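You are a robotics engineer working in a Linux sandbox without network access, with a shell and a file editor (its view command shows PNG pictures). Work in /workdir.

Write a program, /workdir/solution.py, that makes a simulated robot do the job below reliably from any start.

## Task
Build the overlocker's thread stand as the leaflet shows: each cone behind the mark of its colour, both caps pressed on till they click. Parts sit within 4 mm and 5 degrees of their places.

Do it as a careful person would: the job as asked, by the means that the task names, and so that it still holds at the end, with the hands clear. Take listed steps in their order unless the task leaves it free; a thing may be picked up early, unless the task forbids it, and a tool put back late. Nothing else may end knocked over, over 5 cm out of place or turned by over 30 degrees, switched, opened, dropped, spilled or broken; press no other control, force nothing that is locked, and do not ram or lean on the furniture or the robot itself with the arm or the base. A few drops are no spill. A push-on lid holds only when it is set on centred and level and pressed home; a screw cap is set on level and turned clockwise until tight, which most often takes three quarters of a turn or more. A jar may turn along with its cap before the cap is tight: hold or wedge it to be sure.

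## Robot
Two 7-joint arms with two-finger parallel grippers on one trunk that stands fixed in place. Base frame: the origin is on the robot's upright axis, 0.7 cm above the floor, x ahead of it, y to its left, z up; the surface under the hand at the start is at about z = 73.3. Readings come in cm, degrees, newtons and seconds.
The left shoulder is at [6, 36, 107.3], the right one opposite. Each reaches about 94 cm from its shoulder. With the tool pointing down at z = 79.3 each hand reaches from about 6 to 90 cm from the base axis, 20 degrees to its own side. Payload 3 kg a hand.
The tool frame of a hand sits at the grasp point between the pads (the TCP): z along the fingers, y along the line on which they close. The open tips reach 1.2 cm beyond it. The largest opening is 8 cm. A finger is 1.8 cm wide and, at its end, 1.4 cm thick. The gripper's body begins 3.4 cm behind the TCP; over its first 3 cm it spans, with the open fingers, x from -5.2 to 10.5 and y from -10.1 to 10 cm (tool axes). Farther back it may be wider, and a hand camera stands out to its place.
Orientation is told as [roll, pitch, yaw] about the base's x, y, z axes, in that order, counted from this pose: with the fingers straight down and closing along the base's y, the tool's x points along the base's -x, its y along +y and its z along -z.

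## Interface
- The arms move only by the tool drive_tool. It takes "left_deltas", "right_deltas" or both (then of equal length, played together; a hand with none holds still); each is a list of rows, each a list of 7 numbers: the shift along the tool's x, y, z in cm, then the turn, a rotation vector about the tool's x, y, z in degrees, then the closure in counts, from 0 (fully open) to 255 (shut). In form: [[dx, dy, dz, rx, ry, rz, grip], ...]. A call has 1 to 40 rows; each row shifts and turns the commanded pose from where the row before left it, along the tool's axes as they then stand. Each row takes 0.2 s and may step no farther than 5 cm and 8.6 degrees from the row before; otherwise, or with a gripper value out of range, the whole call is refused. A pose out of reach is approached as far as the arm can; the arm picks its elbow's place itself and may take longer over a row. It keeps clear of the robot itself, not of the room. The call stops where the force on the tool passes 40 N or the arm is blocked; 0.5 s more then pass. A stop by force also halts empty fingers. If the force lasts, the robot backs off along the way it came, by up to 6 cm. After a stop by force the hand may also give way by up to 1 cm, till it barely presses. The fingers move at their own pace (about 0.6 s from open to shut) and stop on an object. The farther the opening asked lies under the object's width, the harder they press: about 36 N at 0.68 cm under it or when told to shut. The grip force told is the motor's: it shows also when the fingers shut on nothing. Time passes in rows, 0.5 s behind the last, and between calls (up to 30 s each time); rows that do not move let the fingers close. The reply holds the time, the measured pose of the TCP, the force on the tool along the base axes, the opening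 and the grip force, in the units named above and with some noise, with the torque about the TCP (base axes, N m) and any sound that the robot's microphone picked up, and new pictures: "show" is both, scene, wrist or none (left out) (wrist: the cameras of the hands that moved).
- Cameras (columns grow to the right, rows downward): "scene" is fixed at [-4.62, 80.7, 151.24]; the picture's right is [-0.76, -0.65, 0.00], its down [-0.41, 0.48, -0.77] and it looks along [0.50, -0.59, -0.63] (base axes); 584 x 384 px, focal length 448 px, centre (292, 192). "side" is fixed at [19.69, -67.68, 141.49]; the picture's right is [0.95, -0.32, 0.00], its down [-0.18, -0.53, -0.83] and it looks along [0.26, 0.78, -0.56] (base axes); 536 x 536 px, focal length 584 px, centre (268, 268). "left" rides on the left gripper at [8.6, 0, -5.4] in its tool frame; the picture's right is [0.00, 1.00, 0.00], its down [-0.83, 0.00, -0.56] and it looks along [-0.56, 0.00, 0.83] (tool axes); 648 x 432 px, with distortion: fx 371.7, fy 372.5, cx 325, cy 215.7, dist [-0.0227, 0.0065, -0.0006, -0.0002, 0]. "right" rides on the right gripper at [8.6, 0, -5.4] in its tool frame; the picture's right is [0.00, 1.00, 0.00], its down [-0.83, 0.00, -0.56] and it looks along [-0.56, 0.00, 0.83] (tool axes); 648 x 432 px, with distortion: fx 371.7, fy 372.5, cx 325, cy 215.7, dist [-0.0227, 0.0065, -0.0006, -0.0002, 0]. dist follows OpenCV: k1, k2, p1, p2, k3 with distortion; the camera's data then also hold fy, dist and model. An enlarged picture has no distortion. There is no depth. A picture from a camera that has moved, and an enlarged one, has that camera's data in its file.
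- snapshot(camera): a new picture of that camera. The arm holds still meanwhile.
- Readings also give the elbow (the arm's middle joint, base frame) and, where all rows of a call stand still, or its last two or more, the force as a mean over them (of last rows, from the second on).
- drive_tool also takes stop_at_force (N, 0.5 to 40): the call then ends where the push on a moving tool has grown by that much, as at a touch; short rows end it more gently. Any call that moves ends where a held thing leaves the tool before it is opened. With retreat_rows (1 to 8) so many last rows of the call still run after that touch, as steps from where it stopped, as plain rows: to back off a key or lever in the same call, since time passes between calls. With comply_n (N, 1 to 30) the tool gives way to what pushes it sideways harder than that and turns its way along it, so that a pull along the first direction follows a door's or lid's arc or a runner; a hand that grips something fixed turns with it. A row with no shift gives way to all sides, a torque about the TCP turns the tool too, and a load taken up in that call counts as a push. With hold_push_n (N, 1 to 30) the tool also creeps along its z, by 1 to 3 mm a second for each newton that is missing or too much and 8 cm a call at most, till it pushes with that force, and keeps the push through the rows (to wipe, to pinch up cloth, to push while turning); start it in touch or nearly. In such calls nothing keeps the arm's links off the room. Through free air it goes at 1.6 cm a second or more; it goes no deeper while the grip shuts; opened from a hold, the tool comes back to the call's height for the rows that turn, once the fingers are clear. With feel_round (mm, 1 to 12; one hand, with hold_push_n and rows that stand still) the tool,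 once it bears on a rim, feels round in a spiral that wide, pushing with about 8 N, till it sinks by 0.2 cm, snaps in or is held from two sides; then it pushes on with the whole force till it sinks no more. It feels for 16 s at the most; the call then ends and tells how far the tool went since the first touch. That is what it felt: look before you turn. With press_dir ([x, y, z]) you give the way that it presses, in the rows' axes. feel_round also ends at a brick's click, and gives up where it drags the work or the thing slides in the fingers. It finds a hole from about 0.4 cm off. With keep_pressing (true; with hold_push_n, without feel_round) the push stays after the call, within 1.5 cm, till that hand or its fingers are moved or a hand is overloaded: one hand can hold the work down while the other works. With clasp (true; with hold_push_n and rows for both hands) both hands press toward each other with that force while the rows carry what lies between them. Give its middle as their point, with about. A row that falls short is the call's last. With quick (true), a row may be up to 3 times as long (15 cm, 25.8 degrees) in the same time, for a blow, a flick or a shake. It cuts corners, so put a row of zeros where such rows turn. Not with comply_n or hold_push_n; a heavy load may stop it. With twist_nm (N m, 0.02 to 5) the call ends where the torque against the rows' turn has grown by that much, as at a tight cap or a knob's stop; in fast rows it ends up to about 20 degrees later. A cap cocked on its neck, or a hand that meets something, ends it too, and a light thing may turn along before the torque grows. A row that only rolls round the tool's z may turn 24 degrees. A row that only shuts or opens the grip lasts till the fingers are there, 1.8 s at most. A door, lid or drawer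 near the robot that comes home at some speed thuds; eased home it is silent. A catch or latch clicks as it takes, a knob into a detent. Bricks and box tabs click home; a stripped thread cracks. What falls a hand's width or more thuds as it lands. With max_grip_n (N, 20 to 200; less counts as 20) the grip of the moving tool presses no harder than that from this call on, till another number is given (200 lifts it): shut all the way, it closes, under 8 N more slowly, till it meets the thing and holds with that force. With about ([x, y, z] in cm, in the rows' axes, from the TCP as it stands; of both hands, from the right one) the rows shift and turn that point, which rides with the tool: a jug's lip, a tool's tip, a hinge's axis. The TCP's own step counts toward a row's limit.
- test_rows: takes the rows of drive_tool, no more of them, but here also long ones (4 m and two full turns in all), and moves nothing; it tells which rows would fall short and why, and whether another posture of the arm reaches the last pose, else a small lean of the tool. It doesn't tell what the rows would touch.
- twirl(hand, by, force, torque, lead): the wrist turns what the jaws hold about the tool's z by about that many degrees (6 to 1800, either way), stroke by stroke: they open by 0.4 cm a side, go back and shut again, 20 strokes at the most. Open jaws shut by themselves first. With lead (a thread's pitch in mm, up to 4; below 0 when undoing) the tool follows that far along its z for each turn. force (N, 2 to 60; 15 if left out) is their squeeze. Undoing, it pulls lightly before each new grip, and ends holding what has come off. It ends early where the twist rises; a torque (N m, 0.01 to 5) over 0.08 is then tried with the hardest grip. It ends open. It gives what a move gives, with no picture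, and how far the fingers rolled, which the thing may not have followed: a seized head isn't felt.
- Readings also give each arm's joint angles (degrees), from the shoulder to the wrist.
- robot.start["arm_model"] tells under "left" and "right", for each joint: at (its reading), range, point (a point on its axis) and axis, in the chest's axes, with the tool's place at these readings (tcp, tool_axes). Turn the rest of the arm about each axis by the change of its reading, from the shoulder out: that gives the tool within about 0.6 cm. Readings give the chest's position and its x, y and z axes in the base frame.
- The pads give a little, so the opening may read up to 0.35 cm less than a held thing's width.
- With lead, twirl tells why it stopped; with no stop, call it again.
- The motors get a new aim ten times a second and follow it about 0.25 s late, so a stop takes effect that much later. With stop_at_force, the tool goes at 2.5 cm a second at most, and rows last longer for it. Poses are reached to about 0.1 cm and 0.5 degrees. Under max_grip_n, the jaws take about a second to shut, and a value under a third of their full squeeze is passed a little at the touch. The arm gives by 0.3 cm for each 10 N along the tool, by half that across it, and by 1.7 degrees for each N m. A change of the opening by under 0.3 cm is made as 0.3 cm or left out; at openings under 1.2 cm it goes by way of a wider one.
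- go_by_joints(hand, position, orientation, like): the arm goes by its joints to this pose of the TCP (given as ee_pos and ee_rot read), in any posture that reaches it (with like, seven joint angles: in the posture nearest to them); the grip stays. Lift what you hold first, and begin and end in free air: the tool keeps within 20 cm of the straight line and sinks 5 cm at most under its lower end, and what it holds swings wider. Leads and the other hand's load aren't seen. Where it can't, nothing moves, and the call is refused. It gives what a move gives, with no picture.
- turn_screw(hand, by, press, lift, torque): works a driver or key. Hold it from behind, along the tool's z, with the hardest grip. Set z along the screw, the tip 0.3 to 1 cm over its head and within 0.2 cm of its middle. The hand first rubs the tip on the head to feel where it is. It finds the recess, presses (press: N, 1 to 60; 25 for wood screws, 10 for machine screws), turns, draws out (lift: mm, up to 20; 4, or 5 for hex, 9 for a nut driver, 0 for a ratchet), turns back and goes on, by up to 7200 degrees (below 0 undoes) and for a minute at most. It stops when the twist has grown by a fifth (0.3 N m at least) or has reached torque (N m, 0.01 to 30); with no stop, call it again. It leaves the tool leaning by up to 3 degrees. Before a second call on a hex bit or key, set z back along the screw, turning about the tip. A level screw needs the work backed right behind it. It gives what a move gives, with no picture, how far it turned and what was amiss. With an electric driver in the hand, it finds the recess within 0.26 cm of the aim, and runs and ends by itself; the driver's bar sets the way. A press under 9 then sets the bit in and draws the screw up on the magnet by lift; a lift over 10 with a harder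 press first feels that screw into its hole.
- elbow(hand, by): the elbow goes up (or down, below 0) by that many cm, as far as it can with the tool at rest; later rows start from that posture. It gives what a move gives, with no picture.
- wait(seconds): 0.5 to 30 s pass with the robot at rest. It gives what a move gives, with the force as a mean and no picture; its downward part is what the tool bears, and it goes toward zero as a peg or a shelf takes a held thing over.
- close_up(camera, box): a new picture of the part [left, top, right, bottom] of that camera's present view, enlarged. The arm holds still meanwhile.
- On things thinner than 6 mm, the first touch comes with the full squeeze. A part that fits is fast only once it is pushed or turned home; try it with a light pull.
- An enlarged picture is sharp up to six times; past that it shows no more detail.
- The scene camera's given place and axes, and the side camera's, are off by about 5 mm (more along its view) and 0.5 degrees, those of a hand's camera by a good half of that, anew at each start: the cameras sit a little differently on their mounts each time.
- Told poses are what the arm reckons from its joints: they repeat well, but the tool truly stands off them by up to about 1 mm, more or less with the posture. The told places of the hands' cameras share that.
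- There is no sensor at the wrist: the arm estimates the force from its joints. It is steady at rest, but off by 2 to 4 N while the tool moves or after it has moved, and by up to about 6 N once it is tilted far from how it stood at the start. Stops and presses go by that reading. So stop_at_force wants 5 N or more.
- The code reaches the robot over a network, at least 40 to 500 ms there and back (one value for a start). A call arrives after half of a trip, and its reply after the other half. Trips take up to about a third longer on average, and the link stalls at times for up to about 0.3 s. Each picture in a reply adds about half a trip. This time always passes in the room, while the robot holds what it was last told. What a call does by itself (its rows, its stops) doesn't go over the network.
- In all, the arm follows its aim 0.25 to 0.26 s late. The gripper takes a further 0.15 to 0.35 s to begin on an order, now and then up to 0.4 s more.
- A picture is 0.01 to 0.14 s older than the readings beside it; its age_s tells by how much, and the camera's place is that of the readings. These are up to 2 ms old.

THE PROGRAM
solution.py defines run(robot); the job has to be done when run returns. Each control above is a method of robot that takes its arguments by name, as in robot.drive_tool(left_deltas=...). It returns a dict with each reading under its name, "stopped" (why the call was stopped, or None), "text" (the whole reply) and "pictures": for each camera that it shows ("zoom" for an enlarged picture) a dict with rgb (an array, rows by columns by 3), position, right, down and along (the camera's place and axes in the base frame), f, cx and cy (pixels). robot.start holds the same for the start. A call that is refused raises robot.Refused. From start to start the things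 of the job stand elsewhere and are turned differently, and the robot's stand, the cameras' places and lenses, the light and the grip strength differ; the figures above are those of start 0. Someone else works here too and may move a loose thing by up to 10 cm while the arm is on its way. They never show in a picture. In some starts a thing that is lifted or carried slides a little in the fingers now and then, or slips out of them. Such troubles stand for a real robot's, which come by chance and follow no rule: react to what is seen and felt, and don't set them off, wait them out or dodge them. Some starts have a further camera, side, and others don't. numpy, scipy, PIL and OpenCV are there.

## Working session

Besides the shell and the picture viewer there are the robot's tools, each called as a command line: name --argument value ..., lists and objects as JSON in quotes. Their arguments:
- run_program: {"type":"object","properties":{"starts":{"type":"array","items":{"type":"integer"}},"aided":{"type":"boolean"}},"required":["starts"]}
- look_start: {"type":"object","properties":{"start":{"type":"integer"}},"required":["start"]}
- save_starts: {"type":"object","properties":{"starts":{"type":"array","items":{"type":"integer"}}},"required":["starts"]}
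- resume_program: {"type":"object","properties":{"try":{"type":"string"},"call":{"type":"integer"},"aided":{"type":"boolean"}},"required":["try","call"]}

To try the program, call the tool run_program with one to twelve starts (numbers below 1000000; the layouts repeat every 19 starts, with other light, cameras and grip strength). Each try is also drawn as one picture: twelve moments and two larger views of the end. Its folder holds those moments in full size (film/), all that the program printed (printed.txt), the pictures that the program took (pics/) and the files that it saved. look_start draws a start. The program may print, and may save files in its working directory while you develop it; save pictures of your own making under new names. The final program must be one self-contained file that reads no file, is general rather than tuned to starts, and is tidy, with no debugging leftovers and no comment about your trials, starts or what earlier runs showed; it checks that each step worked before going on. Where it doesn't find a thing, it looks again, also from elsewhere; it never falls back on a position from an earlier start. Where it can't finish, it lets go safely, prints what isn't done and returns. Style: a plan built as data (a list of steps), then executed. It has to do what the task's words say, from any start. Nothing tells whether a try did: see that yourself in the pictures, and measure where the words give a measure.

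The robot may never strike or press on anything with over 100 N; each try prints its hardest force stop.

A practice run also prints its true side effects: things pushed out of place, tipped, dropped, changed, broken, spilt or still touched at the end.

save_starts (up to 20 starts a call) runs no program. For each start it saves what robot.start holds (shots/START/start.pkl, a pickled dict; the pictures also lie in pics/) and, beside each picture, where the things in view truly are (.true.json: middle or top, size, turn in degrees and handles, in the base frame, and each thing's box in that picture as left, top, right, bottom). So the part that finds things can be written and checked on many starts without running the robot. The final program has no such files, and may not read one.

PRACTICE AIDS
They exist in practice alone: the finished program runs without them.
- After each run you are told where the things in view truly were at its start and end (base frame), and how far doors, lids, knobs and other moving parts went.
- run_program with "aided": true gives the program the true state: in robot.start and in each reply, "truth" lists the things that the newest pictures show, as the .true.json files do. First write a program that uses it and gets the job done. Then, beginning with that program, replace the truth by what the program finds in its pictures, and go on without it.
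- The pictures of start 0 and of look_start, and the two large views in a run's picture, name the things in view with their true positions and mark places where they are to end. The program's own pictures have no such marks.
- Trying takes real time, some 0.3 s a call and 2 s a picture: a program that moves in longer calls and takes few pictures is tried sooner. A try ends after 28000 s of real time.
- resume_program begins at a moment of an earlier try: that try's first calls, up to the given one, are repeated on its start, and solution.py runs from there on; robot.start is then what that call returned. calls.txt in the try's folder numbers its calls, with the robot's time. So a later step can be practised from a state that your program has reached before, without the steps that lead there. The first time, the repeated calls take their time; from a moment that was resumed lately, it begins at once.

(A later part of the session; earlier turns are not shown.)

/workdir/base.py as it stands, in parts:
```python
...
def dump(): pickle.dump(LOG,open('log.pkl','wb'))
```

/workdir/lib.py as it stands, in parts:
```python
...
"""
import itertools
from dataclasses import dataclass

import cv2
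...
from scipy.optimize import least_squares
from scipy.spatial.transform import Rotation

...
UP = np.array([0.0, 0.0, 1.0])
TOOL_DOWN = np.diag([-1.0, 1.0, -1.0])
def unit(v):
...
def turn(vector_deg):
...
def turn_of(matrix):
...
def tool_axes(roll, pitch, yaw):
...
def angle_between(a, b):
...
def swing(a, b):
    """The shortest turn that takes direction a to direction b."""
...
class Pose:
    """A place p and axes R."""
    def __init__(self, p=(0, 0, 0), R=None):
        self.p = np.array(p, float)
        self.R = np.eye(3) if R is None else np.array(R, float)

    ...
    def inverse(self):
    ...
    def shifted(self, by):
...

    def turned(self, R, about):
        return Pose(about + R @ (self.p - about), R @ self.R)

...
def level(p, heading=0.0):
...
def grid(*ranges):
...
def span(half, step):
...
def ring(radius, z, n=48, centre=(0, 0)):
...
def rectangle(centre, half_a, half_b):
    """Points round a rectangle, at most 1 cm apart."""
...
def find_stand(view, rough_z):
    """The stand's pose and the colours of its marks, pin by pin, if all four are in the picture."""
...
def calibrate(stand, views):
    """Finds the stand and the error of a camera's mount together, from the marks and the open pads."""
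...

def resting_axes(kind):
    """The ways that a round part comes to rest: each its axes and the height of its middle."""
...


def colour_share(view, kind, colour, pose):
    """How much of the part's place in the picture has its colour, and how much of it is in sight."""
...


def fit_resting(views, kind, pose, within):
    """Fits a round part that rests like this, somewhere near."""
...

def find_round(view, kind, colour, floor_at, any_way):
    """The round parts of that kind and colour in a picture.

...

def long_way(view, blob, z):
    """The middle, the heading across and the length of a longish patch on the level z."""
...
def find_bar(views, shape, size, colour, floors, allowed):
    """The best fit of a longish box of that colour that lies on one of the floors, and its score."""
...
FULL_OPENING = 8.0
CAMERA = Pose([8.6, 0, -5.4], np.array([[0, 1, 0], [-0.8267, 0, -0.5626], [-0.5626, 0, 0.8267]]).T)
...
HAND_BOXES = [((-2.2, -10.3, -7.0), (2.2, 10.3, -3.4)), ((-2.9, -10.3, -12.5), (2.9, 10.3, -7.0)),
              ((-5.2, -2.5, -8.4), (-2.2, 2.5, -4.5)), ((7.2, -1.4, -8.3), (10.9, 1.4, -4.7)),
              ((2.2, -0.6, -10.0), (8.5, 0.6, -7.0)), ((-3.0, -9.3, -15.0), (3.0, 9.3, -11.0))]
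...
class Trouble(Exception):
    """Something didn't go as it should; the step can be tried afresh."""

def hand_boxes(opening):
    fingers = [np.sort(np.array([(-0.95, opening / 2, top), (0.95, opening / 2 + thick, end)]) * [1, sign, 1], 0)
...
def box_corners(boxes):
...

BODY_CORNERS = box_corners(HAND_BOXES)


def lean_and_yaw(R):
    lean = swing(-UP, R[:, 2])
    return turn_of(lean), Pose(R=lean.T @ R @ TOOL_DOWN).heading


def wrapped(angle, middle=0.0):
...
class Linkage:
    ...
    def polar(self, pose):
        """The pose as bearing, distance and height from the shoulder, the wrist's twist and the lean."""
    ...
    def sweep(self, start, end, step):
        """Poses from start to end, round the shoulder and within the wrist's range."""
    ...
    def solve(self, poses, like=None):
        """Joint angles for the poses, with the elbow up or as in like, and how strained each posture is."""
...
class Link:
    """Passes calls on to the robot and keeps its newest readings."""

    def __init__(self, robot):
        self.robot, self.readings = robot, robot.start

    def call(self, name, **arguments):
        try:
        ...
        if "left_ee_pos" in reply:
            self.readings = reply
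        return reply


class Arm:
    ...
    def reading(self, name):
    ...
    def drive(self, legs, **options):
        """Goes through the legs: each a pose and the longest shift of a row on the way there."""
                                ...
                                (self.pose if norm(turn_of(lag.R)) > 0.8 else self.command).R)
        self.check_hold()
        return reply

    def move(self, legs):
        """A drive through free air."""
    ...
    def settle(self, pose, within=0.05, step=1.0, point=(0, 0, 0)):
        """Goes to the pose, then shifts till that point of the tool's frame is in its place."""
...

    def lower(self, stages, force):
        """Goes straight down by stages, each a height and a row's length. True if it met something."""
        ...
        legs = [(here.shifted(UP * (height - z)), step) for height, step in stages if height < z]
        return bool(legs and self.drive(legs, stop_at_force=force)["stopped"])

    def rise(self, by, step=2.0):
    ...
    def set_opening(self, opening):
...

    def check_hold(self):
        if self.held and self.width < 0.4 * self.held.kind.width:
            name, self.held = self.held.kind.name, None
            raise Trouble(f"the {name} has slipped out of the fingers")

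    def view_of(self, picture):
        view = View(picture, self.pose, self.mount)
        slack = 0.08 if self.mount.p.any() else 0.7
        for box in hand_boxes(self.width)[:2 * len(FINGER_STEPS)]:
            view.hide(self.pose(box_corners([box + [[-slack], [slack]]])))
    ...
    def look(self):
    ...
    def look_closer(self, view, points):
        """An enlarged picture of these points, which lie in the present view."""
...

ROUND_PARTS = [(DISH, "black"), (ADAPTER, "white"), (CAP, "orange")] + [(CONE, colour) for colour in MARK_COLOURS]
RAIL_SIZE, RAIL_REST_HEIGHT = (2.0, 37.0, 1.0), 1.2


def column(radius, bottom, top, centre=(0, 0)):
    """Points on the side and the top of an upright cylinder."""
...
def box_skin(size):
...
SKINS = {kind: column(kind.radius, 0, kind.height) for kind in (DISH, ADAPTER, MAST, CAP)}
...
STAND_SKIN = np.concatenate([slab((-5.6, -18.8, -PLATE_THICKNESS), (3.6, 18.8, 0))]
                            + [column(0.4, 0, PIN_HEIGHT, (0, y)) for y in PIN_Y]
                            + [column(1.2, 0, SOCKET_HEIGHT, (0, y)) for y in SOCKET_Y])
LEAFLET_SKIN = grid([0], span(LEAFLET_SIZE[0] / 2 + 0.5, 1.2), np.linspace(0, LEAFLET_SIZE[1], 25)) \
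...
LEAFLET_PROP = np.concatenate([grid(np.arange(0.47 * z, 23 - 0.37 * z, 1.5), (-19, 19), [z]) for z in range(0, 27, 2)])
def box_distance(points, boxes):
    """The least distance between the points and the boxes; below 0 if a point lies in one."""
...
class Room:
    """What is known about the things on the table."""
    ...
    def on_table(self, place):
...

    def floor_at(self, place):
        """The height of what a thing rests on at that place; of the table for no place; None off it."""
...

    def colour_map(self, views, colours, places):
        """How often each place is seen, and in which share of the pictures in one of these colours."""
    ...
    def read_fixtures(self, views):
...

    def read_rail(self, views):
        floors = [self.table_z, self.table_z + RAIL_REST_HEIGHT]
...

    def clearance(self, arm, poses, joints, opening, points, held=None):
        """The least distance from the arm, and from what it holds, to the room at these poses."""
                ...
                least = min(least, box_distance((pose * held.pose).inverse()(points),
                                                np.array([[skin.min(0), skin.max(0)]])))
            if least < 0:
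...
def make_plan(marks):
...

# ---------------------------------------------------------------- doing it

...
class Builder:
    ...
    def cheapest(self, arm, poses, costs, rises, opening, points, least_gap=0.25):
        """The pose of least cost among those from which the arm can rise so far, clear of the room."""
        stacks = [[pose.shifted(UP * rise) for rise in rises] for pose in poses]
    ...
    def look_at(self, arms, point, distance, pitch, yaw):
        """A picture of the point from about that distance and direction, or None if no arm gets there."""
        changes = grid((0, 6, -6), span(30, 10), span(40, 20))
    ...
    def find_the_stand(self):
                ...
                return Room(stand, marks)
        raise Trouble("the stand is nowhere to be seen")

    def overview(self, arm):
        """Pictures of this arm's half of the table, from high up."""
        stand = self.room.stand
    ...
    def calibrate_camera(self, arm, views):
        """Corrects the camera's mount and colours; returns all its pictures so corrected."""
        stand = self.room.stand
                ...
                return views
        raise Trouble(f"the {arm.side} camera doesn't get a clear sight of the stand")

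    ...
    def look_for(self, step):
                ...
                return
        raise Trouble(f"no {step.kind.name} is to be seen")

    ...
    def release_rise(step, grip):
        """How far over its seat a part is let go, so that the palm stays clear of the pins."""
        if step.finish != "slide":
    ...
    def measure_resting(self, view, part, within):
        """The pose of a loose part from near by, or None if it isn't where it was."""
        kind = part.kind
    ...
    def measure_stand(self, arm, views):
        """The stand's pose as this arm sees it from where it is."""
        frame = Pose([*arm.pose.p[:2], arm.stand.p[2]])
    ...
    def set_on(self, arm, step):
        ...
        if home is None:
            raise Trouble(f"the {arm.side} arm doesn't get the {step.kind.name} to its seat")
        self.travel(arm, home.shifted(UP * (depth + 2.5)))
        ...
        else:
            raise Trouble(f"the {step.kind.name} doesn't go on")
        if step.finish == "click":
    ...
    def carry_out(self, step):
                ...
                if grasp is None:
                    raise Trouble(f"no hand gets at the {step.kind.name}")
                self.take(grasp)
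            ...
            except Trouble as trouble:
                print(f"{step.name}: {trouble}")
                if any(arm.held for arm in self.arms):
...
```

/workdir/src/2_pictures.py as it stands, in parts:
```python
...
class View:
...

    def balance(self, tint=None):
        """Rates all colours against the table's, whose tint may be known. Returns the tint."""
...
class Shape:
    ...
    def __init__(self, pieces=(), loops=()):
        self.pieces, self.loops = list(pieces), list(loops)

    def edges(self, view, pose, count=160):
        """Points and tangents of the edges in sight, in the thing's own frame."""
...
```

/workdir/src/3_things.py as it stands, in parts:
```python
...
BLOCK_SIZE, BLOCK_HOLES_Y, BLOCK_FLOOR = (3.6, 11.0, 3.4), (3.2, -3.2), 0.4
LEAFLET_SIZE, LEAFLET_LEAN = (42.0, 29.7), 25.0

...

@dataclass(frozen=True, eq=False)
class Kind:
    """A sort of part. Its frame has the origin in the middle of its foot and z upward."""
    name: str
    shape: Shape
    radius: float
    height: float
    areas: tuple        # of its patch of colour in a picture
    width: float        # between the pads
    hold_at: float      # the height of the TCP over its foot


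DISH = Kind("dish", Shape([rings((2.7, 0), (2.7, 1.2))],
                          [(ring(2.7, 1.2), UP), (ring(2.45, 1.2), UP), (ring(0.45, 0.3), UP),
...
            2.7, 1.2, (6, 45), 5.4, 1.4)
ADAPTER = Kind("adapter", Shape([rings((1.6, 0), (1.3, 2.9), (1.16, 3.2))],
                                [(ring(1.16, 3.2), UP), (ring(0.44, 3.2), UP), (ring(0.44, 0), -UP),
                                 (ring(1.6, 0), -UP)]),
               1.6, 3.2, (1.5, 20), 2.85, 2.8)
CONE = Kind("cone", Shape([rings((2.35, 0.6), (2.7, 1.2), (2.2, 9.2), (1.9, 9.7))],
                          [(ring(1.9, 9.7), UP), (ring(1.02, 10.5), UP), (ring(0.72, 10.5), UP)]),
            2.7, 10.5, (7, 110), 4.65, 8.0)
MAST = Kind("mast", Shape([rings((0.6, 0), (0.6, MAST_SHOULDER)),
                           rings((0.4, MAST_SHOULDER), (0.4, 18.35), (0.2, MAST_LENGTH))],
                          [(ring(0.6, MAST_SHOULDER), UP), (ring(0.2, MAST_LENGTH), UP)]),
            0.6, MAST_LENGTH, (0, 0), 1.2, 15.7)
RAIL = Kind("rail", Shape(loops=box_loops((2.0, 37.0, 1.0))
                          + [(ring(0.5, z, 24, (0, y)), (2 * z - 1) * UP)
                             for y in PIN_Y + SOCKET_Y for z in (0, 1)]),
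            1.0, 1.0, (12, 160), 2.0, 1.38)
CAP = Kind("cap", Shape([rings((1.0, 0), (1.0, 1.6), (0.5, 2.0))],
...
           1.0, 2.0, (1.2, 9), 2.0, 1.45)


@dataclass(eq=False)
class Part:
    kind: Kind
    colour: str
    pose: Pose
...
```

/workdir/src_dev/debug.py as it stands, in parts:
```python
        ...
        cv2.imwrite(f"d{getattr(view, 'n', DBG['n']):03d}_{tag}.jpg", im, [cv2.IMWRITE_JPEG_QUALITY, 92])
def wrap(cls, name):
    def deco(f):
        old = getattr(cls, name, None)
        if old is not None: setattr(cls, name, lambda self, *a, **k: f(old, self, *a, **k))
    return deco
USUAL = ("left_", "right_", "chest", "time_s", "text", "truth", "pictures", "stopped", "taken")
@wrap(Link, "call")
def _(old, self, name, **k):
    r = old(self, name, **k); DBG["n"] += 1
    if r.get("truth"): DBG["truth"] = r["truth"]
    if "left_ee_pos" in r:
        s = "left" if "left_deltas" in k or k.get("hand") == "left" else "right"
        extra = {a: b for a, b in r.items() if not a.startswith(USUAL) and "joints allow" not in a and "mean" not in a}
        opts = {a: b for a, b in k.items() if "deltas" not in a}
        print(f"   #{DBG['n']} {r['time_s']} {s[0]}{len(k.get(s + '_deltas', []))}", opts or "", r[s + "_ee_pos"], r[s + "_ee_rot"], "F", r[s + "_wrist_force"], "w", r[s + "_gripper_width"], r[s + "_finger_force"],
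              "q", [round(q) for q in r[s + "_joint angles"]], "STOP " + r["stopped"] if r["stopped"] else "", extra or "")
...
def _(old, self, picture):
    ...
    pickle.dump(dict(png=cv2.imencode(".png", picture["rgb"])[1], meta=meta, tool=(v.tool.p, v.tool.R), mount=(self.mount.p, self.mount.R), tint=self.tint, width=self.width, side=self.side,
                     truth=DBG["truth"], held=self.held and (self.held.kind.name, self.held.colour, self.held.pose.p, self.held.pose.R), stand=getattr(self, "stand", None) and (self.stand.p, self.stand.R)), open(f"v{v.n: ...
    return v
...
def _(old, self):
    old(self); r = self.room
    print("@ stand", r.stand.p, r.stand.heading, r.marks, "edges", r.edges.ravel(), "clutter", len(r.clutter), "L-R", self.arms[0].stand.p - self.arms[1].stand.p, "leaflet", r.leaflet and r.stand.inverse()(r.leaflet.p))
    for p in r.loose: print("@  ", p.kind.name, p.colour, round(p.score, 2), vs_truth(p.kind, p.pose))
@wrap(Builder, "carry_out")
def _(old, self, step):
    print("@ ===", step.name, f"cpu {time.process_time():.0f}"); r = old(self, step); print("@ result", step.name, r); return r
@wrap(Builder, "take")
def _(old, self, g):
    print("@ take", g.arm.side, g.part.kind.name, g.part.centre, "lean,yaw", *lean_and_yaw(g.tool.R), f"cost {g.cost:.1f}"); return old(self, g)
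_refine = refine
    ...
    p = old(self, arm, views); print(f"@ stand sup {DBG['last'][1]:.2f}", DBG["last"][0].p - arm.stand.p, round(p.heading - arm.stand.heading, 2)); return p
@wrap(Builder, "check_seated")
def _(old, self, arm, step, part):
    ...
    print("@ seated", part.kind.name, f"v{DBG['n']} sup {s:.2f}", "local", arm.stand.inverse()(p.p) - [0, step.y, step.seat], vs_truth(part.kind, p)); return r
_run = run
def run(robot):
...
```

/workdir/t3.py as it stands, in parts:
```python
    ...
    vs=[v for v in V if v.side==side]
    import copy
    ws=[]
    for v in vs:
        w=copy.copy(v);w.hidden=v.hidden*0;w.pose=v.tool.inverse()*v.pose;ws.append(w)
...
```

View /workdir/v/a.jpg

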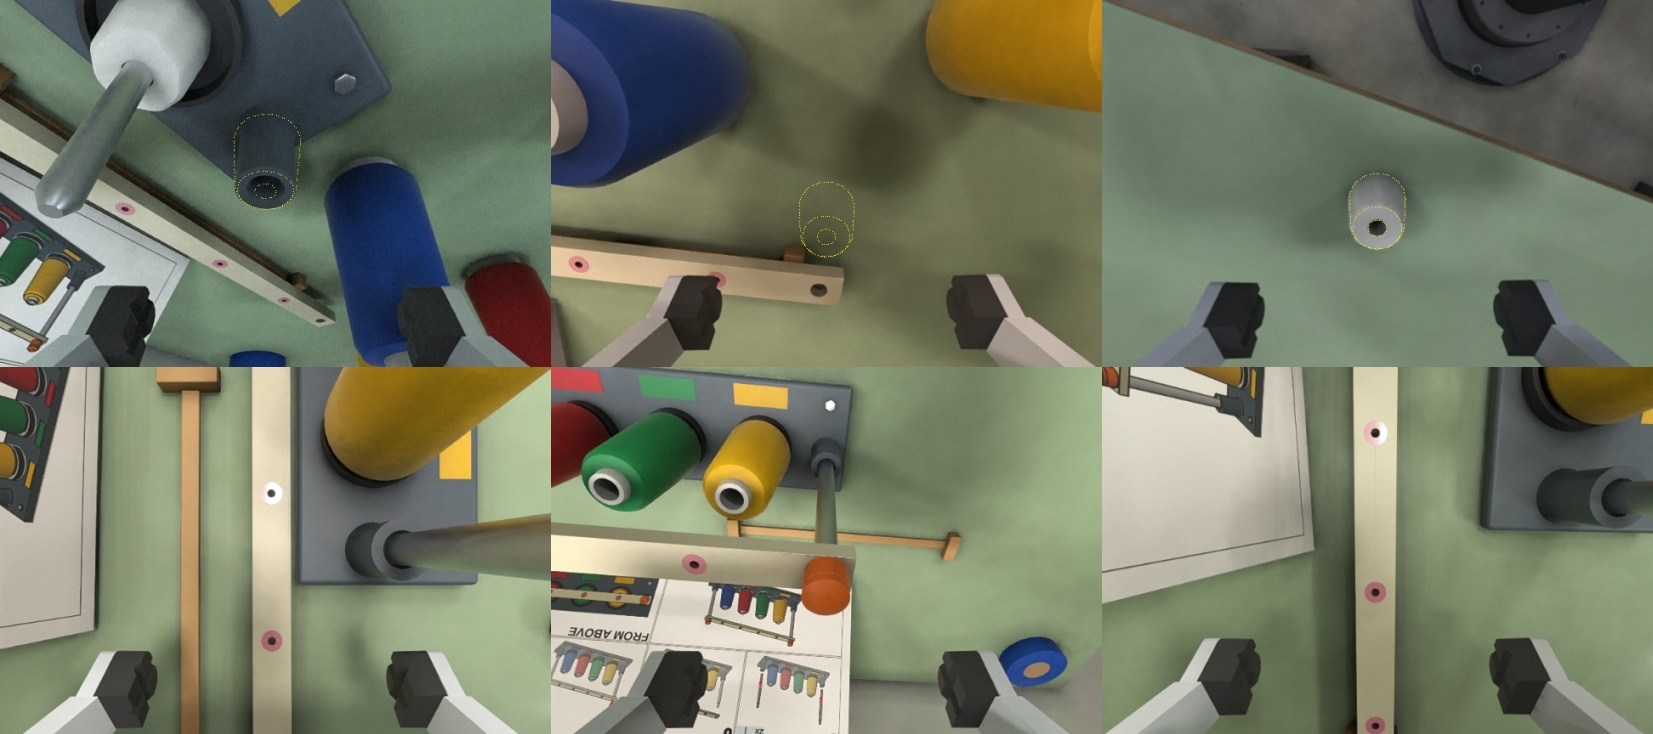

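```bash
cd /workdir && python - <<'EOF'
p='src/3_things.py'; s=open(p).read()
a=s.index('@dataclass(frozen=True, eq=False)')
s=s[:a]+'''@dataclass(frozen=True, eq=False)
class Kind:
    """A sort of part. Its frame has the origin in the middle of its foot and z upward."""
    name: str
    shape: Shape
    radius: float
    height: float
    areas: tuple        # of its patch of colour in a picture
    widths: tuple       # between the pads
    hold_at: tuple      # the TCP's height over its foot as it stands, lies or stands on its head
    tilts: tuple        # the tilts at which it can be let go on the table, the best first

    @property
    def slack(self):
        """How far it can slide down in the fingers and still be held."""
        return max(self.height - self.hold_at[0], 0)


DISH = Kind("dish",
            Shape([rings((2.7, 0), (2.7, 1.2))],
                  [(ring(2.7, 1.2), UP), (ring(2.45, 1.2), UP), (ring(0.45, 0.3), UP),
                   (ring(2.7, 0), -UP), (ring(0.45, 0), -UP)]),
            radius=2.7, height=1.2, areas=(6, 45), widths=(4.8, 5.7), hold_at=(1.4, 0.9, 0.6),
            tilts=(0, 20, 45, 70, 97))
ADAPTER = Kind("adapter",
               Shape([rings((1.6, 0), (1.3, 2.9), (1.16, 3.2))],
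                     [(ring(1.16, 3.2), UP), (ring(0.44, 3.2), UP), (ring(0.44, 0), -UP), (ring(1.6, 0), -UP)]),
               radius=1.6, height=3.2, areas=(1.5, 20), widths=(2.2, 3.4), hold_at=(2.8, 2.0, 1.0),
               tilts=(0, 12, 24, 96, 110))
CONE = Kind("cone",
            Shape([rings((2.35, 0.6), (2.7, 1.2), (2.2, 9.2), (1.9, 9.7))],
                  [(ring(1.9, 9.7), UP), (ring(1.02, 10.5), UP), (ring(0.72, 10.5), UP), (ring(2.07, 0), -UP)]),
            radius=2.7, height=10.5, areas=(7, 110), widths=(4.0, 5.6), hold_at=(8.0, 8.0, 2.4),
            tilts=(0, 8, 94))
MAST = Kind("mast",
            Shape([rings((0.6, 0), (0.6, MAST_SHOULDER)), rings((0.4, MAST_SHOULDER), (0.4, 18.35), (0.2, MAST_LENGTH))],
                  [(ring(0.6, MAST_SHOULDER), UP), (ring(0.2, MAST_LENGTH), UP)]),
            radius=0.6, height=MAST_LENGTH, areas=(0, 0), widths=(0.7, 1.5), hold_at=(15.7, 10.5, 10.5),
            tilts=(90,))
RAIL = Kind("rail",
            Shape(loops=box_loops(RAIL_SIZE) + [(ring(0.5, z, 24, (0, y)), (2 * z - 1) * UP)
                                                for y in PIN_Y + SOCKET_Y for z in (0, 1)]),
            radius=1.0, height=1.0, areas=(12, 160), widths=(0.6, 2.4), hold_at=(1.38, 0.5, 0.5),
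            tilts=(0, 25, 48))
CAP = Kind("cap",
           Shape([rings((1.0, 0), (1.0, 1.6), (0.5, 2.0))],
                 [(ring(1.0, 1.6), ring(0.62, 0.78)), (ring(1.0, 0), -UP), (ring(0.43, 0), -UP)]),
           radius=1.0, height=2.0, areas=(1.2, 9), widths=(1.5, 2.3), hold_at=(1.45, 1.1, 0.6),
           tilts=(0, 12, 24, 90, 104))


@dataclass(eq=False)
class Part:
    kind: Kind
    colour: str
    pose: Pose
    score: float = 1.0

    @property
    def centre(self):
        return self.pose(UP * self.kind.height / 2)

    @property
    def tilt(self):
        return angle_between(self.pose.axis, UP)


'''
s=s.replace("LEAFLET_SIZE, LEAFLET_LEAN =","RAIL_SIZE, RAIL_REST_HEIGHT = (2.0, 37.0, 1.0), 1.2\nLEAFLET_SIZE, LEAFLET_LEAN =")
open(p,'w').write(s)

p='src/2_pictures.py'; s=open(p).read()
s=s.replace('''        self.pieces, self.loops = list(pieces), list(loops)
''','''        self.pieces, self.loops = list(pieces), list(loops)
        self.points = np.concatenate(self.pieces + [loop for loop, _ in self.loops])
''')
s=s.replace('''    def balance(self''','''    def without(self, solids):
        """The same picture with these solids hidden."""
        view = copy.copy(self)
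        view.hidden = self.hidden.copy()
        for points in solids:
            view.hide(points)
        return view

    def balance(self''')
open(p,'w').write(s)
p='src/0_head.py'; s=open(p).read()
s=s.replace("import itertools\n","import copy\nimport itertools\n"); open(p,'w').write(s)

p='src/4_finding.py'; s=open(p).read()
a=s.index('def resting_axes'); b=s.index('def colour_share')
s=s[:a]+s[b:]
a=s.index('def find_round'); b=s.index('def long_way')
s=s[:a]+'''def find_upright(views, kind, colour, table_z, allowed):
    """The round parts of that kind and colour that stand on the table, the surest first."""
    fits = []
    for view in views:
        for blob in view.blobs(colour, table_z + kind.height / 2, *kind.areas):
            middle = view.on_level(blob.mean(0), table_z + kind.height / 2)
            if allowed(middle):
                fits.append(fit_resting([view], kind, Pose([*middle[:2], table_z]), 0.5 + 0.45 * kind.radius)
                            + (view,))
    found = []
    for pose, support, view in fits:
        shares = [share for share, shown in (colour_share(other, kind, colour, pose) for other in views) if shown > 0.6]
        score = support * min(1.0, 0.1 + colour_share(view, kind, colour, pose)[1])
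        if score > 0.5 and shares and np.median(shares) > 0.3:
            found.append(Part(kind, colour, pose, score))
    found.sort(key=lambda part: -part.score)
    return [part for n, part in enumerate(found)
            if all(norm(part.centre - better.centre) > 1.7 * kind.radius for better in found[:n])]


def directions(count):
    """Directions spread evenly over the sphere, straight up and down among them."""
    z, around = np.linspace(1, -1, count), np.arange(count) * np.pi * (3 - np.sqrt(5))
    return np.c_[np.sqrt(1 - z * z) * np.cos(around), np.sqrt(1 - z * z) * np.sin(around), z]


def fit_any_way(views, kind, colour, blob, table_z):
    return None


'''+s[b:]
open(p,'w').write(s)

p='src/5_arm.py'; s=open(p).read()
s=s.replace('''        self.robot, self.readings = robot, robot.start
''','''        self.robot, self.readings = robot, robot.start
        self.sounds = ""
''').replace('''            self.readings = reply
''','''            self.readings = reply
        self.sounds += str(reply.get("heard") or "")
''').replace("and keeps its newest readings.","and keeps its newest readings and what it has heard.")
s=s.replace('''        self.check_hold()
        return reply
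''','''        if self.held:
            self.check_hold()
        return reply
''')
a=s.index('    def check_hold'); b=s.index('    def view_of')
s=s[:a]+'''    def check_hold(self):
        held, self.held = self.held, None
        if self.reading("finger_force") < 8:
            self.set_opening(0)
        if self.width < 0.4 * held.kind.widths[0]:
            raise Lost(f"the {held.kind.name} has slipped out of the fingers", (self.pose * held.pose).p)
        self.held = held

'''+s[b:]
s=s.replace('''def hand_boxes(opening):''','''class Lost(Trouble):
    """A part has gone; near is where it was last."""

    def __init__(self, message, near):
        super().__init__(message)
        self.near = near


def hand_boxes(opening):''')
s=s.replace('''BODY_CORNERS = box_corners(HAND_BOXES)
''','''BODY_CORNERS = box_corners(HAND_BOXES)


def tips_depth(R, opening):
    """How far the fingers reach below the TCP with the tool's axes R."""
    tips = grid((-0.75, 0.75), np.outer((-1, 1), (opening / 2, opening / 2 + 1.1)).ravel(), [1.2])
    return -(tips @ R[2]).min()
''')
open(p,'w').write(s)

p='src/6_room.py'; s=open(p).read()
s=s.replace('''ROUND_PARTS = [(DISH, "black"), (ADAPTER, "white"), (CAP, "orange")] + [(CONE, colour) for colour in MARK_COLOURS]
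RAIL_SIZE, RAIL_REST_HEIGHT = (2.0, 37.0, 1.0), 1.2

''','')
a=s.index('    def floor_at'); b=s.index('    def colour_map')
s=s[:a]+'''    def on_bare_table(self, place):
        x, y, _ = self.stand.inverse()(place)
        return self.on_table(place) and not (-5.6 < x < 3.6 and abs(y) < 18.8)

    def leaflet_solids(self):
        return [] if self.leaflet is None else [self.leaflet(LEAFLET_SKIN)]

    def part_solids(self, without=None):
        return [part.pose(SKINS[part.kind]) for part in self.loose + list(self.mounted.values()) if part is not without]

    def unexplained(self, view):
        """The picture without all that is known to be there."""
        marks = [rectangle([MARK_X, y, 0], [1.0, 0, 0], [0, 2.4, 0]) for y in PIN_Y]
        sockets = [column(1.3, 0, SOCKET_HEIGHT, (0, y)) for y in SOCKET_Y]
        block = [] if self.block is None else [self.block(box_skin(BLOCK_SIZE))]
        return view.without(self.leaflet_solids() + self.part_solids() + block + list(map(self.stand, marks + sockets)))

'''+s[b:]
a=s.index('    def read_rail'); b=s.index('    def clearance')
s=s[:a]+'''    def read_parts(self, views, wanted):
        """Finds the rail and the round parts that stand upright; wanted tells how many of each."""
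        views = [view.without(self.leaflet_solids()) for view in views]
        for (kind, colour), count in wanted.items():
            if kind is RAIL:
                floors = [self.table_z, self.table_z + RAIL_REST_HEIGHT]
                pose, score = find_bar(views, kind.shape, RAIL_SIZE, colour, floors, self.on_table)
                self.loose += [Part(kind, colour, pose, score)] * (score > 0.4)
            elif kind is not MAST:
                self.loose += find_upright(views, kind, colour, self.table_z, self.on_bare_table)[:count]

    def points(self, without=None):
        """Points on everything that the arms have to keep clear of."""
        clouds = [self.stand(STAND_SKIN), self.clutter] + self.part_solids(without)
        if self.leaflet is not None:
            clouds += [self.leaflet(LEAFLET_SKIN), self.leaflet(LEAFLET_PROP)]
        if self.block is not None:
            clouds.append(self.block(box_skin(BLOCK_SIZE)))
        return np.concatenate(clouds)

'''+s[b:]
s=s.replace("np.array([[skin.min(0), skin.max(0)]])))","np.array([[skin.min(0) - UP * held.kind.slack, skin.max(0)]])))")
open(p,'w').write(s)
p='src/0_head.py'; s=open(p).read()
s=s.replace("from dataclasses import dataclass\n","from collections import Counter\nfrom contextlib import suppress\nfrom dataclasses import dataclass, replace\n"); open(p,'w').write(s)
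s=open('src/7_job.py').read()
open('src/7_plan.py','w').write(s[:s.index('# ---------------------------------------------------------------- doing it')])
EOF
mv src/7_job.py old/7_job_v1.py
cat > src/8_job.py <<'EOF'
# ---------------------------------------------------------------- doing it

HOVER = 6.0                 # the hand takes its last look at a part from so far above its grasp
ROUTE_GAP = 2.2
TOUCH_FORCE = 9.0
ATTEMPTS = 8
PITCHES = (0, 12, -12, 24, -24, 34, -34, 42, 50)
# Where to aim after a miss: along the camera's line of sight first, which it judges least well.
AIM_OFFSETS = [(0, 0, 0), (0, 0, 0), (0.2, 0, 0), (-0.2, 0, 0), (0, 0.15, 0), (0, -0.15, 0), (0.4, 0, 0), (-0.4, 0, 0)]


@dataclass(eq=False)
class Grasp:
    arm: Arm
    part: Part
    tool: Pose
    opening: float
    cost: float


def upright_frame(tool):
    """A level frame at the TCP, with y along the line on which the fingers close."""
    return level(tool.p, lean_and_yaw(tool.R)[1])


class Builder:
    def __init__(self, robot):
        self.link = Link(robot)
        self.arms = [Arm(self.link, side) for side in ("left", "right")]
        self.room = None

    # ------------------------------------------------------------ getting about

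    def clear_heights(self, arm, line):
        """For each pose of the line, the least height at which the arm and its load are clear of the room."""
        room, points = self.room, self.room.points()
        lowest = 4 - (Pose(R=arm.pose.R) * arm.held.pose)(SKINS[arm.held.kind])[:, 2].min() if arm.held else 16
        heights, gaps = np.zeros(len(line)), np.full(len(line), -np.inf)
        for z in room.table_z + np.arange(lowest, 50, 2.0):
            blocked = np.flatnonzero(gaps < ROUTE_GAP)
            if not len(blocked):
                break
            poses = [line[i].at_height(z) for i in blocked]
            for i, pose, joints in zip(blocked, poses, arm.linkage.solve(poses)[0]):
                gap = room.clearance(arm, [pose], joints[None], arm.width, points, arm.held)
                if gap > gaps[i] or gaps[i] < 0:
                    heights[i], gaps[i] = z, gap
        return heights

    def travel(self, arm, goal):
        """Goes up, across and down to the goal; a load is carried slowly and no higher than it has to be."""
        for other in self.arms:
            if other is not arm and goal is not arm.parking and norm(other.pose.p - other.parking.p) > 3:
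                self.travel(other, other.parking)
        step = 2.0 if arm.held else 4.5
        route = line = [arm.command] + arm.linkage.sweep(arm.command, goal, step)
        if self.room is not None:
            heights = self.clear_heights(arm, line)
            if arm.held:
                route = [pose.at_height(heights[max(i - 1, 0):i + 3].max())
                         for i in range(len(line) - 1) for pose in line[i:i + 2]]
                route = route[:1] + [b for a, b in zip(route, route[1:]) if a.R is not b.R or a.p[2] != b.p[2]]
            else:
                route = [pose.at_height(max(pose.p[2], heights.max())) for pose in line]
        arm.move([(pose, step + 0.3) for pose in route[:1] + route + route[-1:] + [goal, goal]])

    def cheapest(self, arm, poses, costs, rises, opening, points, least_gap=0.25):
        """The pose of least cost among those from which the arm can rise so far, clear of the room."""
        stacks = [[pose.shifted(UP * rise) for rise in rises] for pose in poses]
        joints, strain = arm.linkage.solve([pose for stack in stacks for pose in stack])
        joints, costs = joints.reshape(len(poses), -1, 7), costs + strain.reshape(len(poses), -1).max(1)
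        best, best_cost = None, np.inf
        for i in np.argsort(costs):
            if costs[i] >= best_cost:
                break
            gap = self.room.clearance(arm, stacks[i], joints[i], opening, points)
            cost = costs[i] + 2 * max(least_gap + 1.2 - gap, 0) ** 2
            if gap > least_gap and cost < best_cost:
                best, best_cost = poses[i], cost
        return best, best_cost

    def look_at(self, arms, point, distance, pitch, yaw):
        """A picture of the point from about that distance and direction, or None if no arm gets there."""
        changes, points = grid((0, 6, -6), span(30, 10), span(40, 20)), self.room.points()
        costs, poses = abs(changes) @ [0.1, 0.06, 0.03], []
        around = points[points[:, 2] > point[2] + 3] - point
        for n, (farther, steeper, turned) in enumerate(changes):
            R = tool_axes(0, pitch + steeper, yaw + turned)
            poses.append(Pose(point - R @ CAMERA([0, -0.1 * distance, distance + farther]), R))
            in_the_way = norm(np.cross(around, unit(poses[-1](CAMERA.p) - point)), axis=1) < 1.5
            costs[n] += min(max(in_the_way.sum() - 30, 0) / 20, 3)
        options = [(*self.cheapest(arm, poses, costs + (norm(arm.pose.p - arm.parking.p) < 3), [0], FULL_OPENING,
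                                   points, 2.5), arm) for arm in arms]
        pose, _, arm = min(options, key=lambda option: option[1])
        if pose is None:
            return None
        self.travel(arm, pose)
        return arm.look()

    # ------------------------------------------------------------ looking round

    def find_the_stand(self):
        chest_z = self.arms[0].linkage.shoulder[2]
        for x, y in ((58, 15), (55, -5), (60, 35), (45, 15), (55, -25), (45, -10)):
            arm = self.arms[0 if y > 0 else 1]
            self.travel(arm, Pose([x, y, chest_z + 9], tool_axes(0, 20, 0)))
            view = arm.look()
            stand, marks = find_stand(view, view.pose.p[2] - 50)
            if stand is not None:
                return Room(stand, marks)
        raise Trouble("the stand is nowhere to be seen")

    def overview(self, arm):
        """Pictures of this arm's half of the table, from high up."""
        stand = self.room.stand
        for x, y in ((-10, 8), (12, 8), (16, 40), (-10, 40)):
            view = self.look_at([arm], stand([x, arm.sign * y, 0]), 50, 25, stand.heading)
            if view is not None:
                yield view

    def calibrate_camera(self, arm, views):
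        """Corrects the camera's mount and colours; returns all its pictures so corrected."""
        stand = self.room.stand
        sights = [(28, -5, -10), (28, 25, -30), (28, 5, 55), (28, 5, -100), (34, 15, 20), (34, 15, -60), (24, 10, 0)]
        for n, (distance, pitch, yaw) in enumerate(sights, 1):
            view = self.look_at([arm], stand([-2, 0, 0]), distance, pitch, stand.heading + arm.sign * yaw)
            views = views + [view] * (view is not None)
            pose, mount = calibrate(stand, views) if n >= 4 else (None, None)
            if pose is not None:
                arm.stand, arm.mount = pose, mount
                arm.tint = np.median([view.balance() for view in views], 0)
                for view in views:
                    view.pose = view.told * mount
                    view.balance(arm.tint)
                return views
        raise Trouble(f"the {arm.side} camera doesn't get a clear sight of the stand")

    def survey(self):
        """Finds the stand and the parts, and returns the plan."""
        room = self.room = self.find_the_stand()
        left, right = self.arms
        left_views, right_views = list(self.overview(left)), list(self.overview(right))
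        room.read_fixtures(left_views + right_views)
        views = self.calibrate_camera(right, right_views) + self.calibrate_camera(left, left_views)
        room.stand = level((left.stand.p + right.stand.p) / 2, (left.stand.heading + right.stand.heading) / 2)
        plan = make_plan(room.marks)
        wanted = Counter((step.kind, step.colour) for step in plan)
        room.read_fixtures(views)
        room.read_parts(views, wanted)
        for (kind, colour), count in wanted.items():
            while len(room.parts(kind, colour)) < count and self.look_for(kind, colour):
                pass
        room.read_clutter(views)
        return plan

    def examine(self, kind, colour, view, blob):
        """Measures what shows as this blob from more sides. Returns it if it is such a part."""
        spot = view.on_level(blob.mean(0), self.room.table_z + 2)
        distance = 36 if kind in (MAST, RAIL) else 24
        views = [self.look_at(self.arms, spot, distance, pitch, self.room.stand.heading + yaw)
                 for pitch, yaw in ((5, 60), (45, 0), (5, -60))]
        return fit_any_way([view] + [other for other in views if other], kind, colour, blob, self.room.table_z)

    def look_for(self, kind, colour, near=None):
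        """Looks for one more part of that kind, lying any way: near that place first, then all over."""
        room = self.room
        sights = [] if near is None else [(36, 30, 0), (48, 15, 70), (48, 15, -70)]
        nearby = (self.look_at(self.arms, np.r_[near[:2], room.table_z], distance, pitch, room.stand.heading + yaw)
                  for distance, pitch, yaw in sights)
        passed = []
        for view in filter(None, itertools.chain(nearby, *map(self.overview, self.arms))):
            blobs = room.unexplained(view).blobs(colour, room.table_z + 2, kind.areas[0], 2 * kind.areas[1])
            for blob in sorted(blobs, key=len, reverse=True):
                spot = view.on_level(blob.mean(0), room.table_z + 2)
                if not room.on_table(spot) or sum(norm(spot - other) < 3 for other in passed) >= 2:
                    continue
                passed.append(spot)
                part = self.examine(kind, colour, view, blob)
                if part is not None:
                    room.loose.append(part)
                    return part
        return None

    # ------------------------------------------------------------ choosing a grasp

    @staticmethod
    def release_rise(step, grip):
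        """How far over its seat a part is let go, so that the palm stays clear of the pins."""
        if step.finish != "slide":
            return 0.0
        palm = grip.inverse()(grid((-2.2, 2.2), [0], [-3.4]))[:, 2].min()
        return max(0.0, PIN_HEIGHT + 0.45 - palm - step.seat)

    def choose_seat_pose(self, arm, step, grip, without=None):
        """The tool's best pose with a part, gripped like this, upright on its seat, and its cost."""
        headings = (0, 180) if step.kind is RAIL else range(0, 360, 15)
        poses = [arm.stand * level([0, step.y, step.seat], heading) * grip.inverse() for heading in headings]
        askew = np.array([wrapped(lean_and_yaw(pose.R)[1] - arm.stand.heading) for pose in poses])
        rises = np.linspace(self.release_rise(step, grip), step.depth + 3 + step.kind.slack, 4)
        return self.cheapest(arm, poses, (askew / 60) ** 2 * (step.kind is not RAIL), rises,
                             step.kind.widths[1] + 0.7, self.room.points(without), 0.1)

    def grasp_poses(self, part, pitch, opening):
        """The ways to take the part across its axis with the tool pitched like this, and their costs."""
        kind, pose = part.kind, part.pose
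        hold = np.interp(part.tilt, (10, 90, 170), kind.hold_at)
        if kind is RAIL:
            across = min(pose.R[:, 0], pose.axis, key=lambda side: abs(side[2]))
            ways = [(pose([0, y, hold]), sign * across, abs(y) / 2) for y in span(9, 0.75) for sign in (1, -1)]
        else:
            first = unit(np.cross(pose.axis, UP) + [1e-9, 0, 0])
            sides = [turn(pose.axis * angle) @ first for angle in range(0, 360, 10)]
            shifts = span(4, 1) if kind is MAST and part.tilt > 30 else [0]
            ways = [(pose(UP * (hold + shift)), side, 8 * abs(side[2]) + abs(shift) / 2)
                    for side in sides if abs(side[2]) < 0.4 for shift in shifts]
        poses, costs = [], []
        for point, side, cost in ways:
            down = unit(side[2] * side - UP)
            R = np.c_[np.cross(side, down), side, down] @ turn([0, pitch, 0])
            floor = self.room.floor_under(point + np.outer((-0.5, 0.5), side * (opening + 2)))
            z = max(point[2], floor + tips_depth(R, opening) + 0.17)
            poses.append(Pose(point, R).at_height(z))
            costs.append(cost + angle_between(-R[:, 2], pose.axis) / 15 + (np.inf if z > point[2] + 1.2 else 0))
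        return poses, np.array(costs)

    def choose_grasp(self, parts, step=None):
        """The easiest way to take one of the parts; with a step, such that the same arm can set it on."""
        best = None
        for spare, pitch, arm in itertools.product((1.5, 0.7), PITCHES, self.arms):
            seat_cost = None
            for part in parts:
                cost = 4 * max(0.7 - part.score, 0) - self.room.stand.inverse()(part.centre)[1] / 10 + 6 * (1.5 - spare)
                opening = 2 * part.kind.radius + spare
                poses, costs = self.grasp_poses(part, pitch, opening)
                if cost + costs.min() + (seat_cost or 0) >= (best.cost if best else np.inf):
                    continue
                twists = np.array([arm.linkage.polar(pose)[3] for pose in poses])
                points = self.room.points(None if part.kind in (MAST, RAIL) else part)
                tool, grasp_cost = self.cheapest(arm, poses, costs + (twists / 150) ** 2, (0, 2, 4, HOVER, 12),
                                                 opening, points, spare / 6)
                if tool is None:
                    continue
                if step and (seat_cost is None or part.kind is MAST):
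                    _, seat_cost = self.choose_seat_pose(arm, step, tool.inverse() * part.pose, part)
                cost += grasp_cost + (seat_cost or 0)
                if cost < (best.cost if best else np.inf):
                    best = Grasp(arm, part, tool, opening, cost)
        return best

    # ------------------------------------------------------------ taking a part and putting it down

    @staticmethod
    def measure_resting(view, part):
        """The pose of a loose part from near by, or None if it isn't where it was."""
        kind = part.kind
        if kind is RAIL:
            frame = level([*view.tool.p[:2], part.pose.p[2]], Pose(R=part.pose.R[:, [1, 2, 0]]).heading)
            changes = grid(span(0.7, 0.08), span(0.7, 0.08), [0], [0], [0], span(1, 0.5))
            pose, _ = search(kind.shape, [view], part.pose, frame, changes, 0.08)
            pose, support = refine(kind.shape, [view], pose, frame, (0.5, 0.5, 0.1, 0, 0, 1))
        else:
            pose, support = fit_resting([view], kind, part.pose, 0.7)
            if kind is not MAST and colour_share(view, kind, part.colour, pose)[0] < 0.25:
                support -= 0.3
        return pose if support > 0.4 else None

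    def take(self, grasp):
        arm, part = grasp.arm, grasp.part
        kind = part.kind
        self.travel(arm, grasp.tool.shifted(UP * HOVER))
        pose = self.measure_resting(arm.look(), part)
        self.room.loose.remove(part)
        if pose is None:
            raise Lost(f"the {kind.name} isn't where it was", part.centre)
        tool = pose * part.pose.inverse() * grasp.tool
        arm.opening = grasp.opening
        arm.settle(tool.shifted(UP * (kind.slack + 2)), 0.1, 2.0)
        if arm.lower([(tool.p[2], 0.5)], TOUCH_FORCE) and arm.pose.p[2] > tool.p[2] + 0.3:
            raise Lost(f"the hand met something on its way down to the {kind.name}", part.centre)
        arm.set_opening(0)
        if not kind.widths[0] < arm.width < kind.widths[1]:
            arm.set_opening(grasp.opening)
            raise Lost(f"the fingers didn't close on the {kind.name}", part.centre)
        grip = arm.pose.inverse() * pose
        if kind is not RAIL:
            grip.p[1] = 0.0
        arm.held = Part(kind, part.colour, grip)
        arm.rise(3.5, 0.7)

    def resting_poses(self, held, spots, spot_costs):
        """The tool's poses that bring the held part to rest on these spots, and their costs."""
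        axis, opening = held.pose.axis, held.kind.widths[1] + 1
        hinge = unit(np.cross(axis, [0.02, 0, -1]))
        poses, costs = [], []
        for rank, tilt in enumerate(held.kind.tilts):
            tilt = tilt if held.kind is MAST else min(tilt, angle_between(axis, -UP))
            lean = swing(TOOL_DOWN @ turn(hinge * tilt) @ axis, UP) @ TOOL_DOWN
            body = (Pose(R=lean) * held.pose)(held.kind.shape.points)
            height = max(-body[:, 2].min(), tips_depth(lean, opening) + 0.15, 0.5 - (BODY_CORNERS @ lean[2]).min())
            cost = rank + 2 * (height + body[:, 2].min())
            for (spot, spot_cost), yaw in itertools.product(zip(spots, spot_costs), range(0, 360, 30)):
                about = level(spot, self.room.stand.heading + yaw)
                poses.append(about * Pose([*-body[:, :2].mean(0), height], lean))
                costs.append(cost + spot_cost)
        return poses, np.array(costs)

    def put_down(self, arm, step):
        """Puts the held part on free table near its seat, as near to upright as the grip allows."""
        room, held = self.room, arm.held
        points = room.points()
        poses, costs = self.resting_poses(held, *room.free_spots(room.stand([-14, step.y, 0]), arm.linkage.shoulder))
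        skin = SKINS[held.kind]
        crowded = [box_distance((pose * held.pose).inverse()(points), np.array([[skin.min(0), skin.max(0)]])) < 1.5
                   or not room.on_table((pose * held.pose)(skin[::7])).all() for pose in poses]
        tool, _ = self.cheapest(arm, poses, np.where(crowded, np.inf, costs), (0, 4, 10), arm.width + 1.2, points)
        if tool is None:
            raise Trouble(f"there is no room to put the {held.kind.name} down")
        self.travel(arm, tool.shifted(UP * (2 + held.kind.slack)))
        arm.lower([(tool.p[2] + 0.5, 0.5), (tool.p[2], 0.15)], TOUCH_FORCE)
        arm.held = None
        arm.set_opening(arm.width + 1.2)
        raise Lost(f"the {held.kind.name} is put down for a better grip", (arm.pose * held.pose)(skin.mean(0)))

    # ------------------------------------------------------------ setting a part on

    @staticmethod
    def measure_grip(arm, views):
        """Finds how the held part sits in the fingers; if it has moved, most likely it slid down."""
        held, frame = arm.held, upright_frame(arm.pose)
        shape, before = held.kind.shape, arm.pose * held.pose
        slides = np.arange(-1.5 - held.kind.slack, 1.0, 0.06)
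        tries = [(grid([0], [0], span(0.12, 0.06), [0], [0], [0]), 0.003, 0.0),
                 (grid([0], [0], slides, [0], span(3, 1), [0]), 0.003, 0.04),
                 (grid(span(0.6, 0.15), [0], slides[::2], [0], span(21, 3), [0]), 0.1, 0.2)]
        best, best_support = before, 0.3
        for changes, play, handicap in tries:
            if best_support > 0.85 - handicap:
                break
            pose, _ = search(shape, views, before, frame, changes, 0.08)
            pose, support = refine(shape, views, pose, frame, (play, 0.03, 0.2, 0.1, 1.0, 0.3), (6, 4, 3, 2, 2))
            if support - handicap > best_support:
                best, best_support = pose, support - handicap
        held.pose = arm.pose.inverse() * best
        return best_support

    def measure_stand(self, arm, views):
        """The stand's pose as this arm sees it from where it is."""
        solids = self.room.part_solids() + [(arm.pose * arm.held.pose)(SKINS[arm.held.kind])]
        pose, support = refine(STAND, [view.without(solids) for view in views], arm.stand,
                               Pose([*arm.pose.p[:2], arm.stand.p[2]]), (0.1, 0.1, 0.03, 0, 0, 0.05), (5, 4, 3, 2))
        return pose if support > 0.5 and norm(pose.p - arm.stand.p) < 0.35 else arm.stand

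    def aim(self, arm, step):
        """Looks at the held part and at its seat; returns the tool's pose with the part home."""
        kind, views = step.kind, [arm.look()]
        part = arm.pose * arm.held.pose
        if kind is MAST:
            views.append(arm.look_closer(views[0], part(grid((-1.5, 1.5), (-1.5, 1.5), (-2, 2.5)))))
        self.measure_grip(arm, views)
        seat = self.measure_stand(arm, views) * Pose([0, step.y, step.seat])
        part = arm.pose * arm.held.pose
        axes = swing(part.axis, UP) @ part.R
        if kind is RAIL:
            axes = seat.R @ turn([0, 0, 180 * round(wrapped(part.heading - seat.heading) / 180)])
        return Pose(seat.p, axes) * arm.held.pose.inverse()

    def thread_on(self, arm, step, home):
        """Lowers the held part onto its pin or into its socket; after a miss it lifts it and aims anew."""
        for offset in AIM_OFFSETS:
            arm.settle(home.shifted(UP * (step.depth + 0.7)), 0.15)
            home = self.aim(arm, step)
            entry, end = home.p[2] + step.depth, home.p[2] + self.release_rise(step, arm.held.pose)
            arm.settle(home.shifted(upright_frame(home).R @ offset).at_height(entry + 0.35), point=arm.held.pose.p)
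            beyond = 0.0 if step.finish == "slide" else 0.3
            arm.lower([(entry - 0.5, 0.12), (end + 0.4, 0.5), (end - beyond, 0.12)], TOUCH_FORCE)
            if end + 0.45 < arm.pose.p[2] < entry - 1.2:
                arm.lower([(end, 0.2)], 2 * TOUCH_FORCE, comply_n=5)
            if arm.pose.p[2] > end + 0.45:
                end += self.aim(arm, step).p[2] - home.p[2]
            if arm.pose.p[2] < end + 0.45:
                return
            arm.rise(max(entry - arm.pose.p[2], 0) + 0.7, 0.7)
        raise Trouble(f"the {step.kind.name} doesn't go on")

    def set_on(self, arm, step):
        home, _ = self.choose_seat_pose(arm, step, arm.held.pose)
        if home is None:
            raise Trouble(f"the {arm.side} arm doesn't get the {step.kind.name} to its seat")
        self.travel(arm, home.shifted(UP * (step.depth + 2 + step.kind.slack)))
        self.link.sounds = ""
        self.thread_on(arm, step, self.aim(arm, step))
        arm.held = None
        arm.set_opening(arm.width + 1.2)
        arm.rise(HOVER)
        arm.set_opening(FULL_OPENING)
        if not self.check_seated(arm, step):
            raise Lost(f"the {step.kind.name} isn't on its seat", arm.stand([0, step.y, 0]))

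    def seated_in(self, view, step):
        """The step's part on its seat, if the picture shows it there."""
        kind, seat = step.kind, self.room.stand * Pose([0, step.y, step.seat])
        frame = seat.shifted(UP * kind.height / 2)
        changes = grid(span(0.1, 0.1), span(0.1, 0.1), np.arange(-0.3, step.depth, 0.1), [0], [0], [0])
        pose, _ = search(kind.shape, [view], seat, frame, changes, 0.1)
        pose, support = refine(kind.shape, [view], pose, frame, (0.01, 0.01, 0.2, 0.5, 0.5, 0.1))
        coloured = kind in (MAST, RAIL) or colour_share(view, kind, step.colour, pose)[0] > 0.2
        if support > (0.35 if coloured else 0.6) and pose.p[2] - seat.p[2] < 0.8:
            return Part(kind, step.colour, seat)
        return None

    def check_seated(self, arm, step):
        """Looks whether the step's part is on its seat, from here and if need be from elsewhere."""
        stand = self.room.stand
        others = (self.look_at(self.arms, stand([0, step.y, step.seat + step.kind.height / 2]), 24, 0, stand.heading + yaw)
                  for yaw in (35, -35))
        for view in filter(None, itertools.chain([arm.look()], others)):
            part = self.seated_in(view, step)
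            if part is not None:
                self.room.mounted[step] = part
                return True
        return False

    def press_home(self, step):
        """Presses on the top of a cap with the shut fingers till it clicks."""
        cap = self.room.mounted[step]
        options = []
        for arm in self.arms:
            ways = grid((0, -12, 12, -24), range(-180, 180, 15))
            top = arm.stand([0, step.y, step.seat + cap.kind.height])
            poses = [Pose(top, tool_axes(0, pitch, yaw)) * Pose([0, 0, -1.2]) for pitch, yaw in ways]
            costs = abs(ways[:, 0]) / 4 + [norm(turn_of(pose.R @ arm.pose.R.T)) / 90 + norm(top - arm.pose.p) / 30
                                           for pose in poses]
            options.append((*self.cheapest(arm, poses, costs, (0, 4), 0, self.room.points(cap), 0.1), arm))
        tool, _, arm = min(options, key=lambda option: option[1])
        if tool is None:
            raise Trouble("no hand gets over the cap")
        arm.opening = 0
        self.travel(arm, tool.shifted(UP * 2))
        arm.settle(tool.shifted(UP * 1.5), 0.1)
        arm.lower([(tool.p[2] - 0.5, 0.25)], TOUCH_FORCE)
        arm.drive([(arm.command, 1.0)] * 14, hold_push_n=30, press_dir=(-arm.pose.R[2]).round(3).tolist())
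        arm.rise(HOVER, 3.1)
        arm.set_opening(FULL_OPENING)

    # ------------------------------------------------------------ carrying out a step

    def clicked(self):
        return any(sound in self.link.sounds for sound in ("snap", "click"))

    def attempt(self, step, stray):
        """Takes a part for the step, the stray one if there is one, and sets it on or puts it where that can be done."""
        parts = [stray] if stray else self.room.parts(step.kind, step.colour)
        parts = parts or [self.look_for(step.kind, step.colour)]
        if parts == [None]:
            raise Trouble(f"no {step.kind.name} is to be seen")
        direct = self.choose_grasp([part for part in parts if part.tilt < 6 or part.kind is MAST], step)
        grasp = direct or self.choose_grasp(parts)
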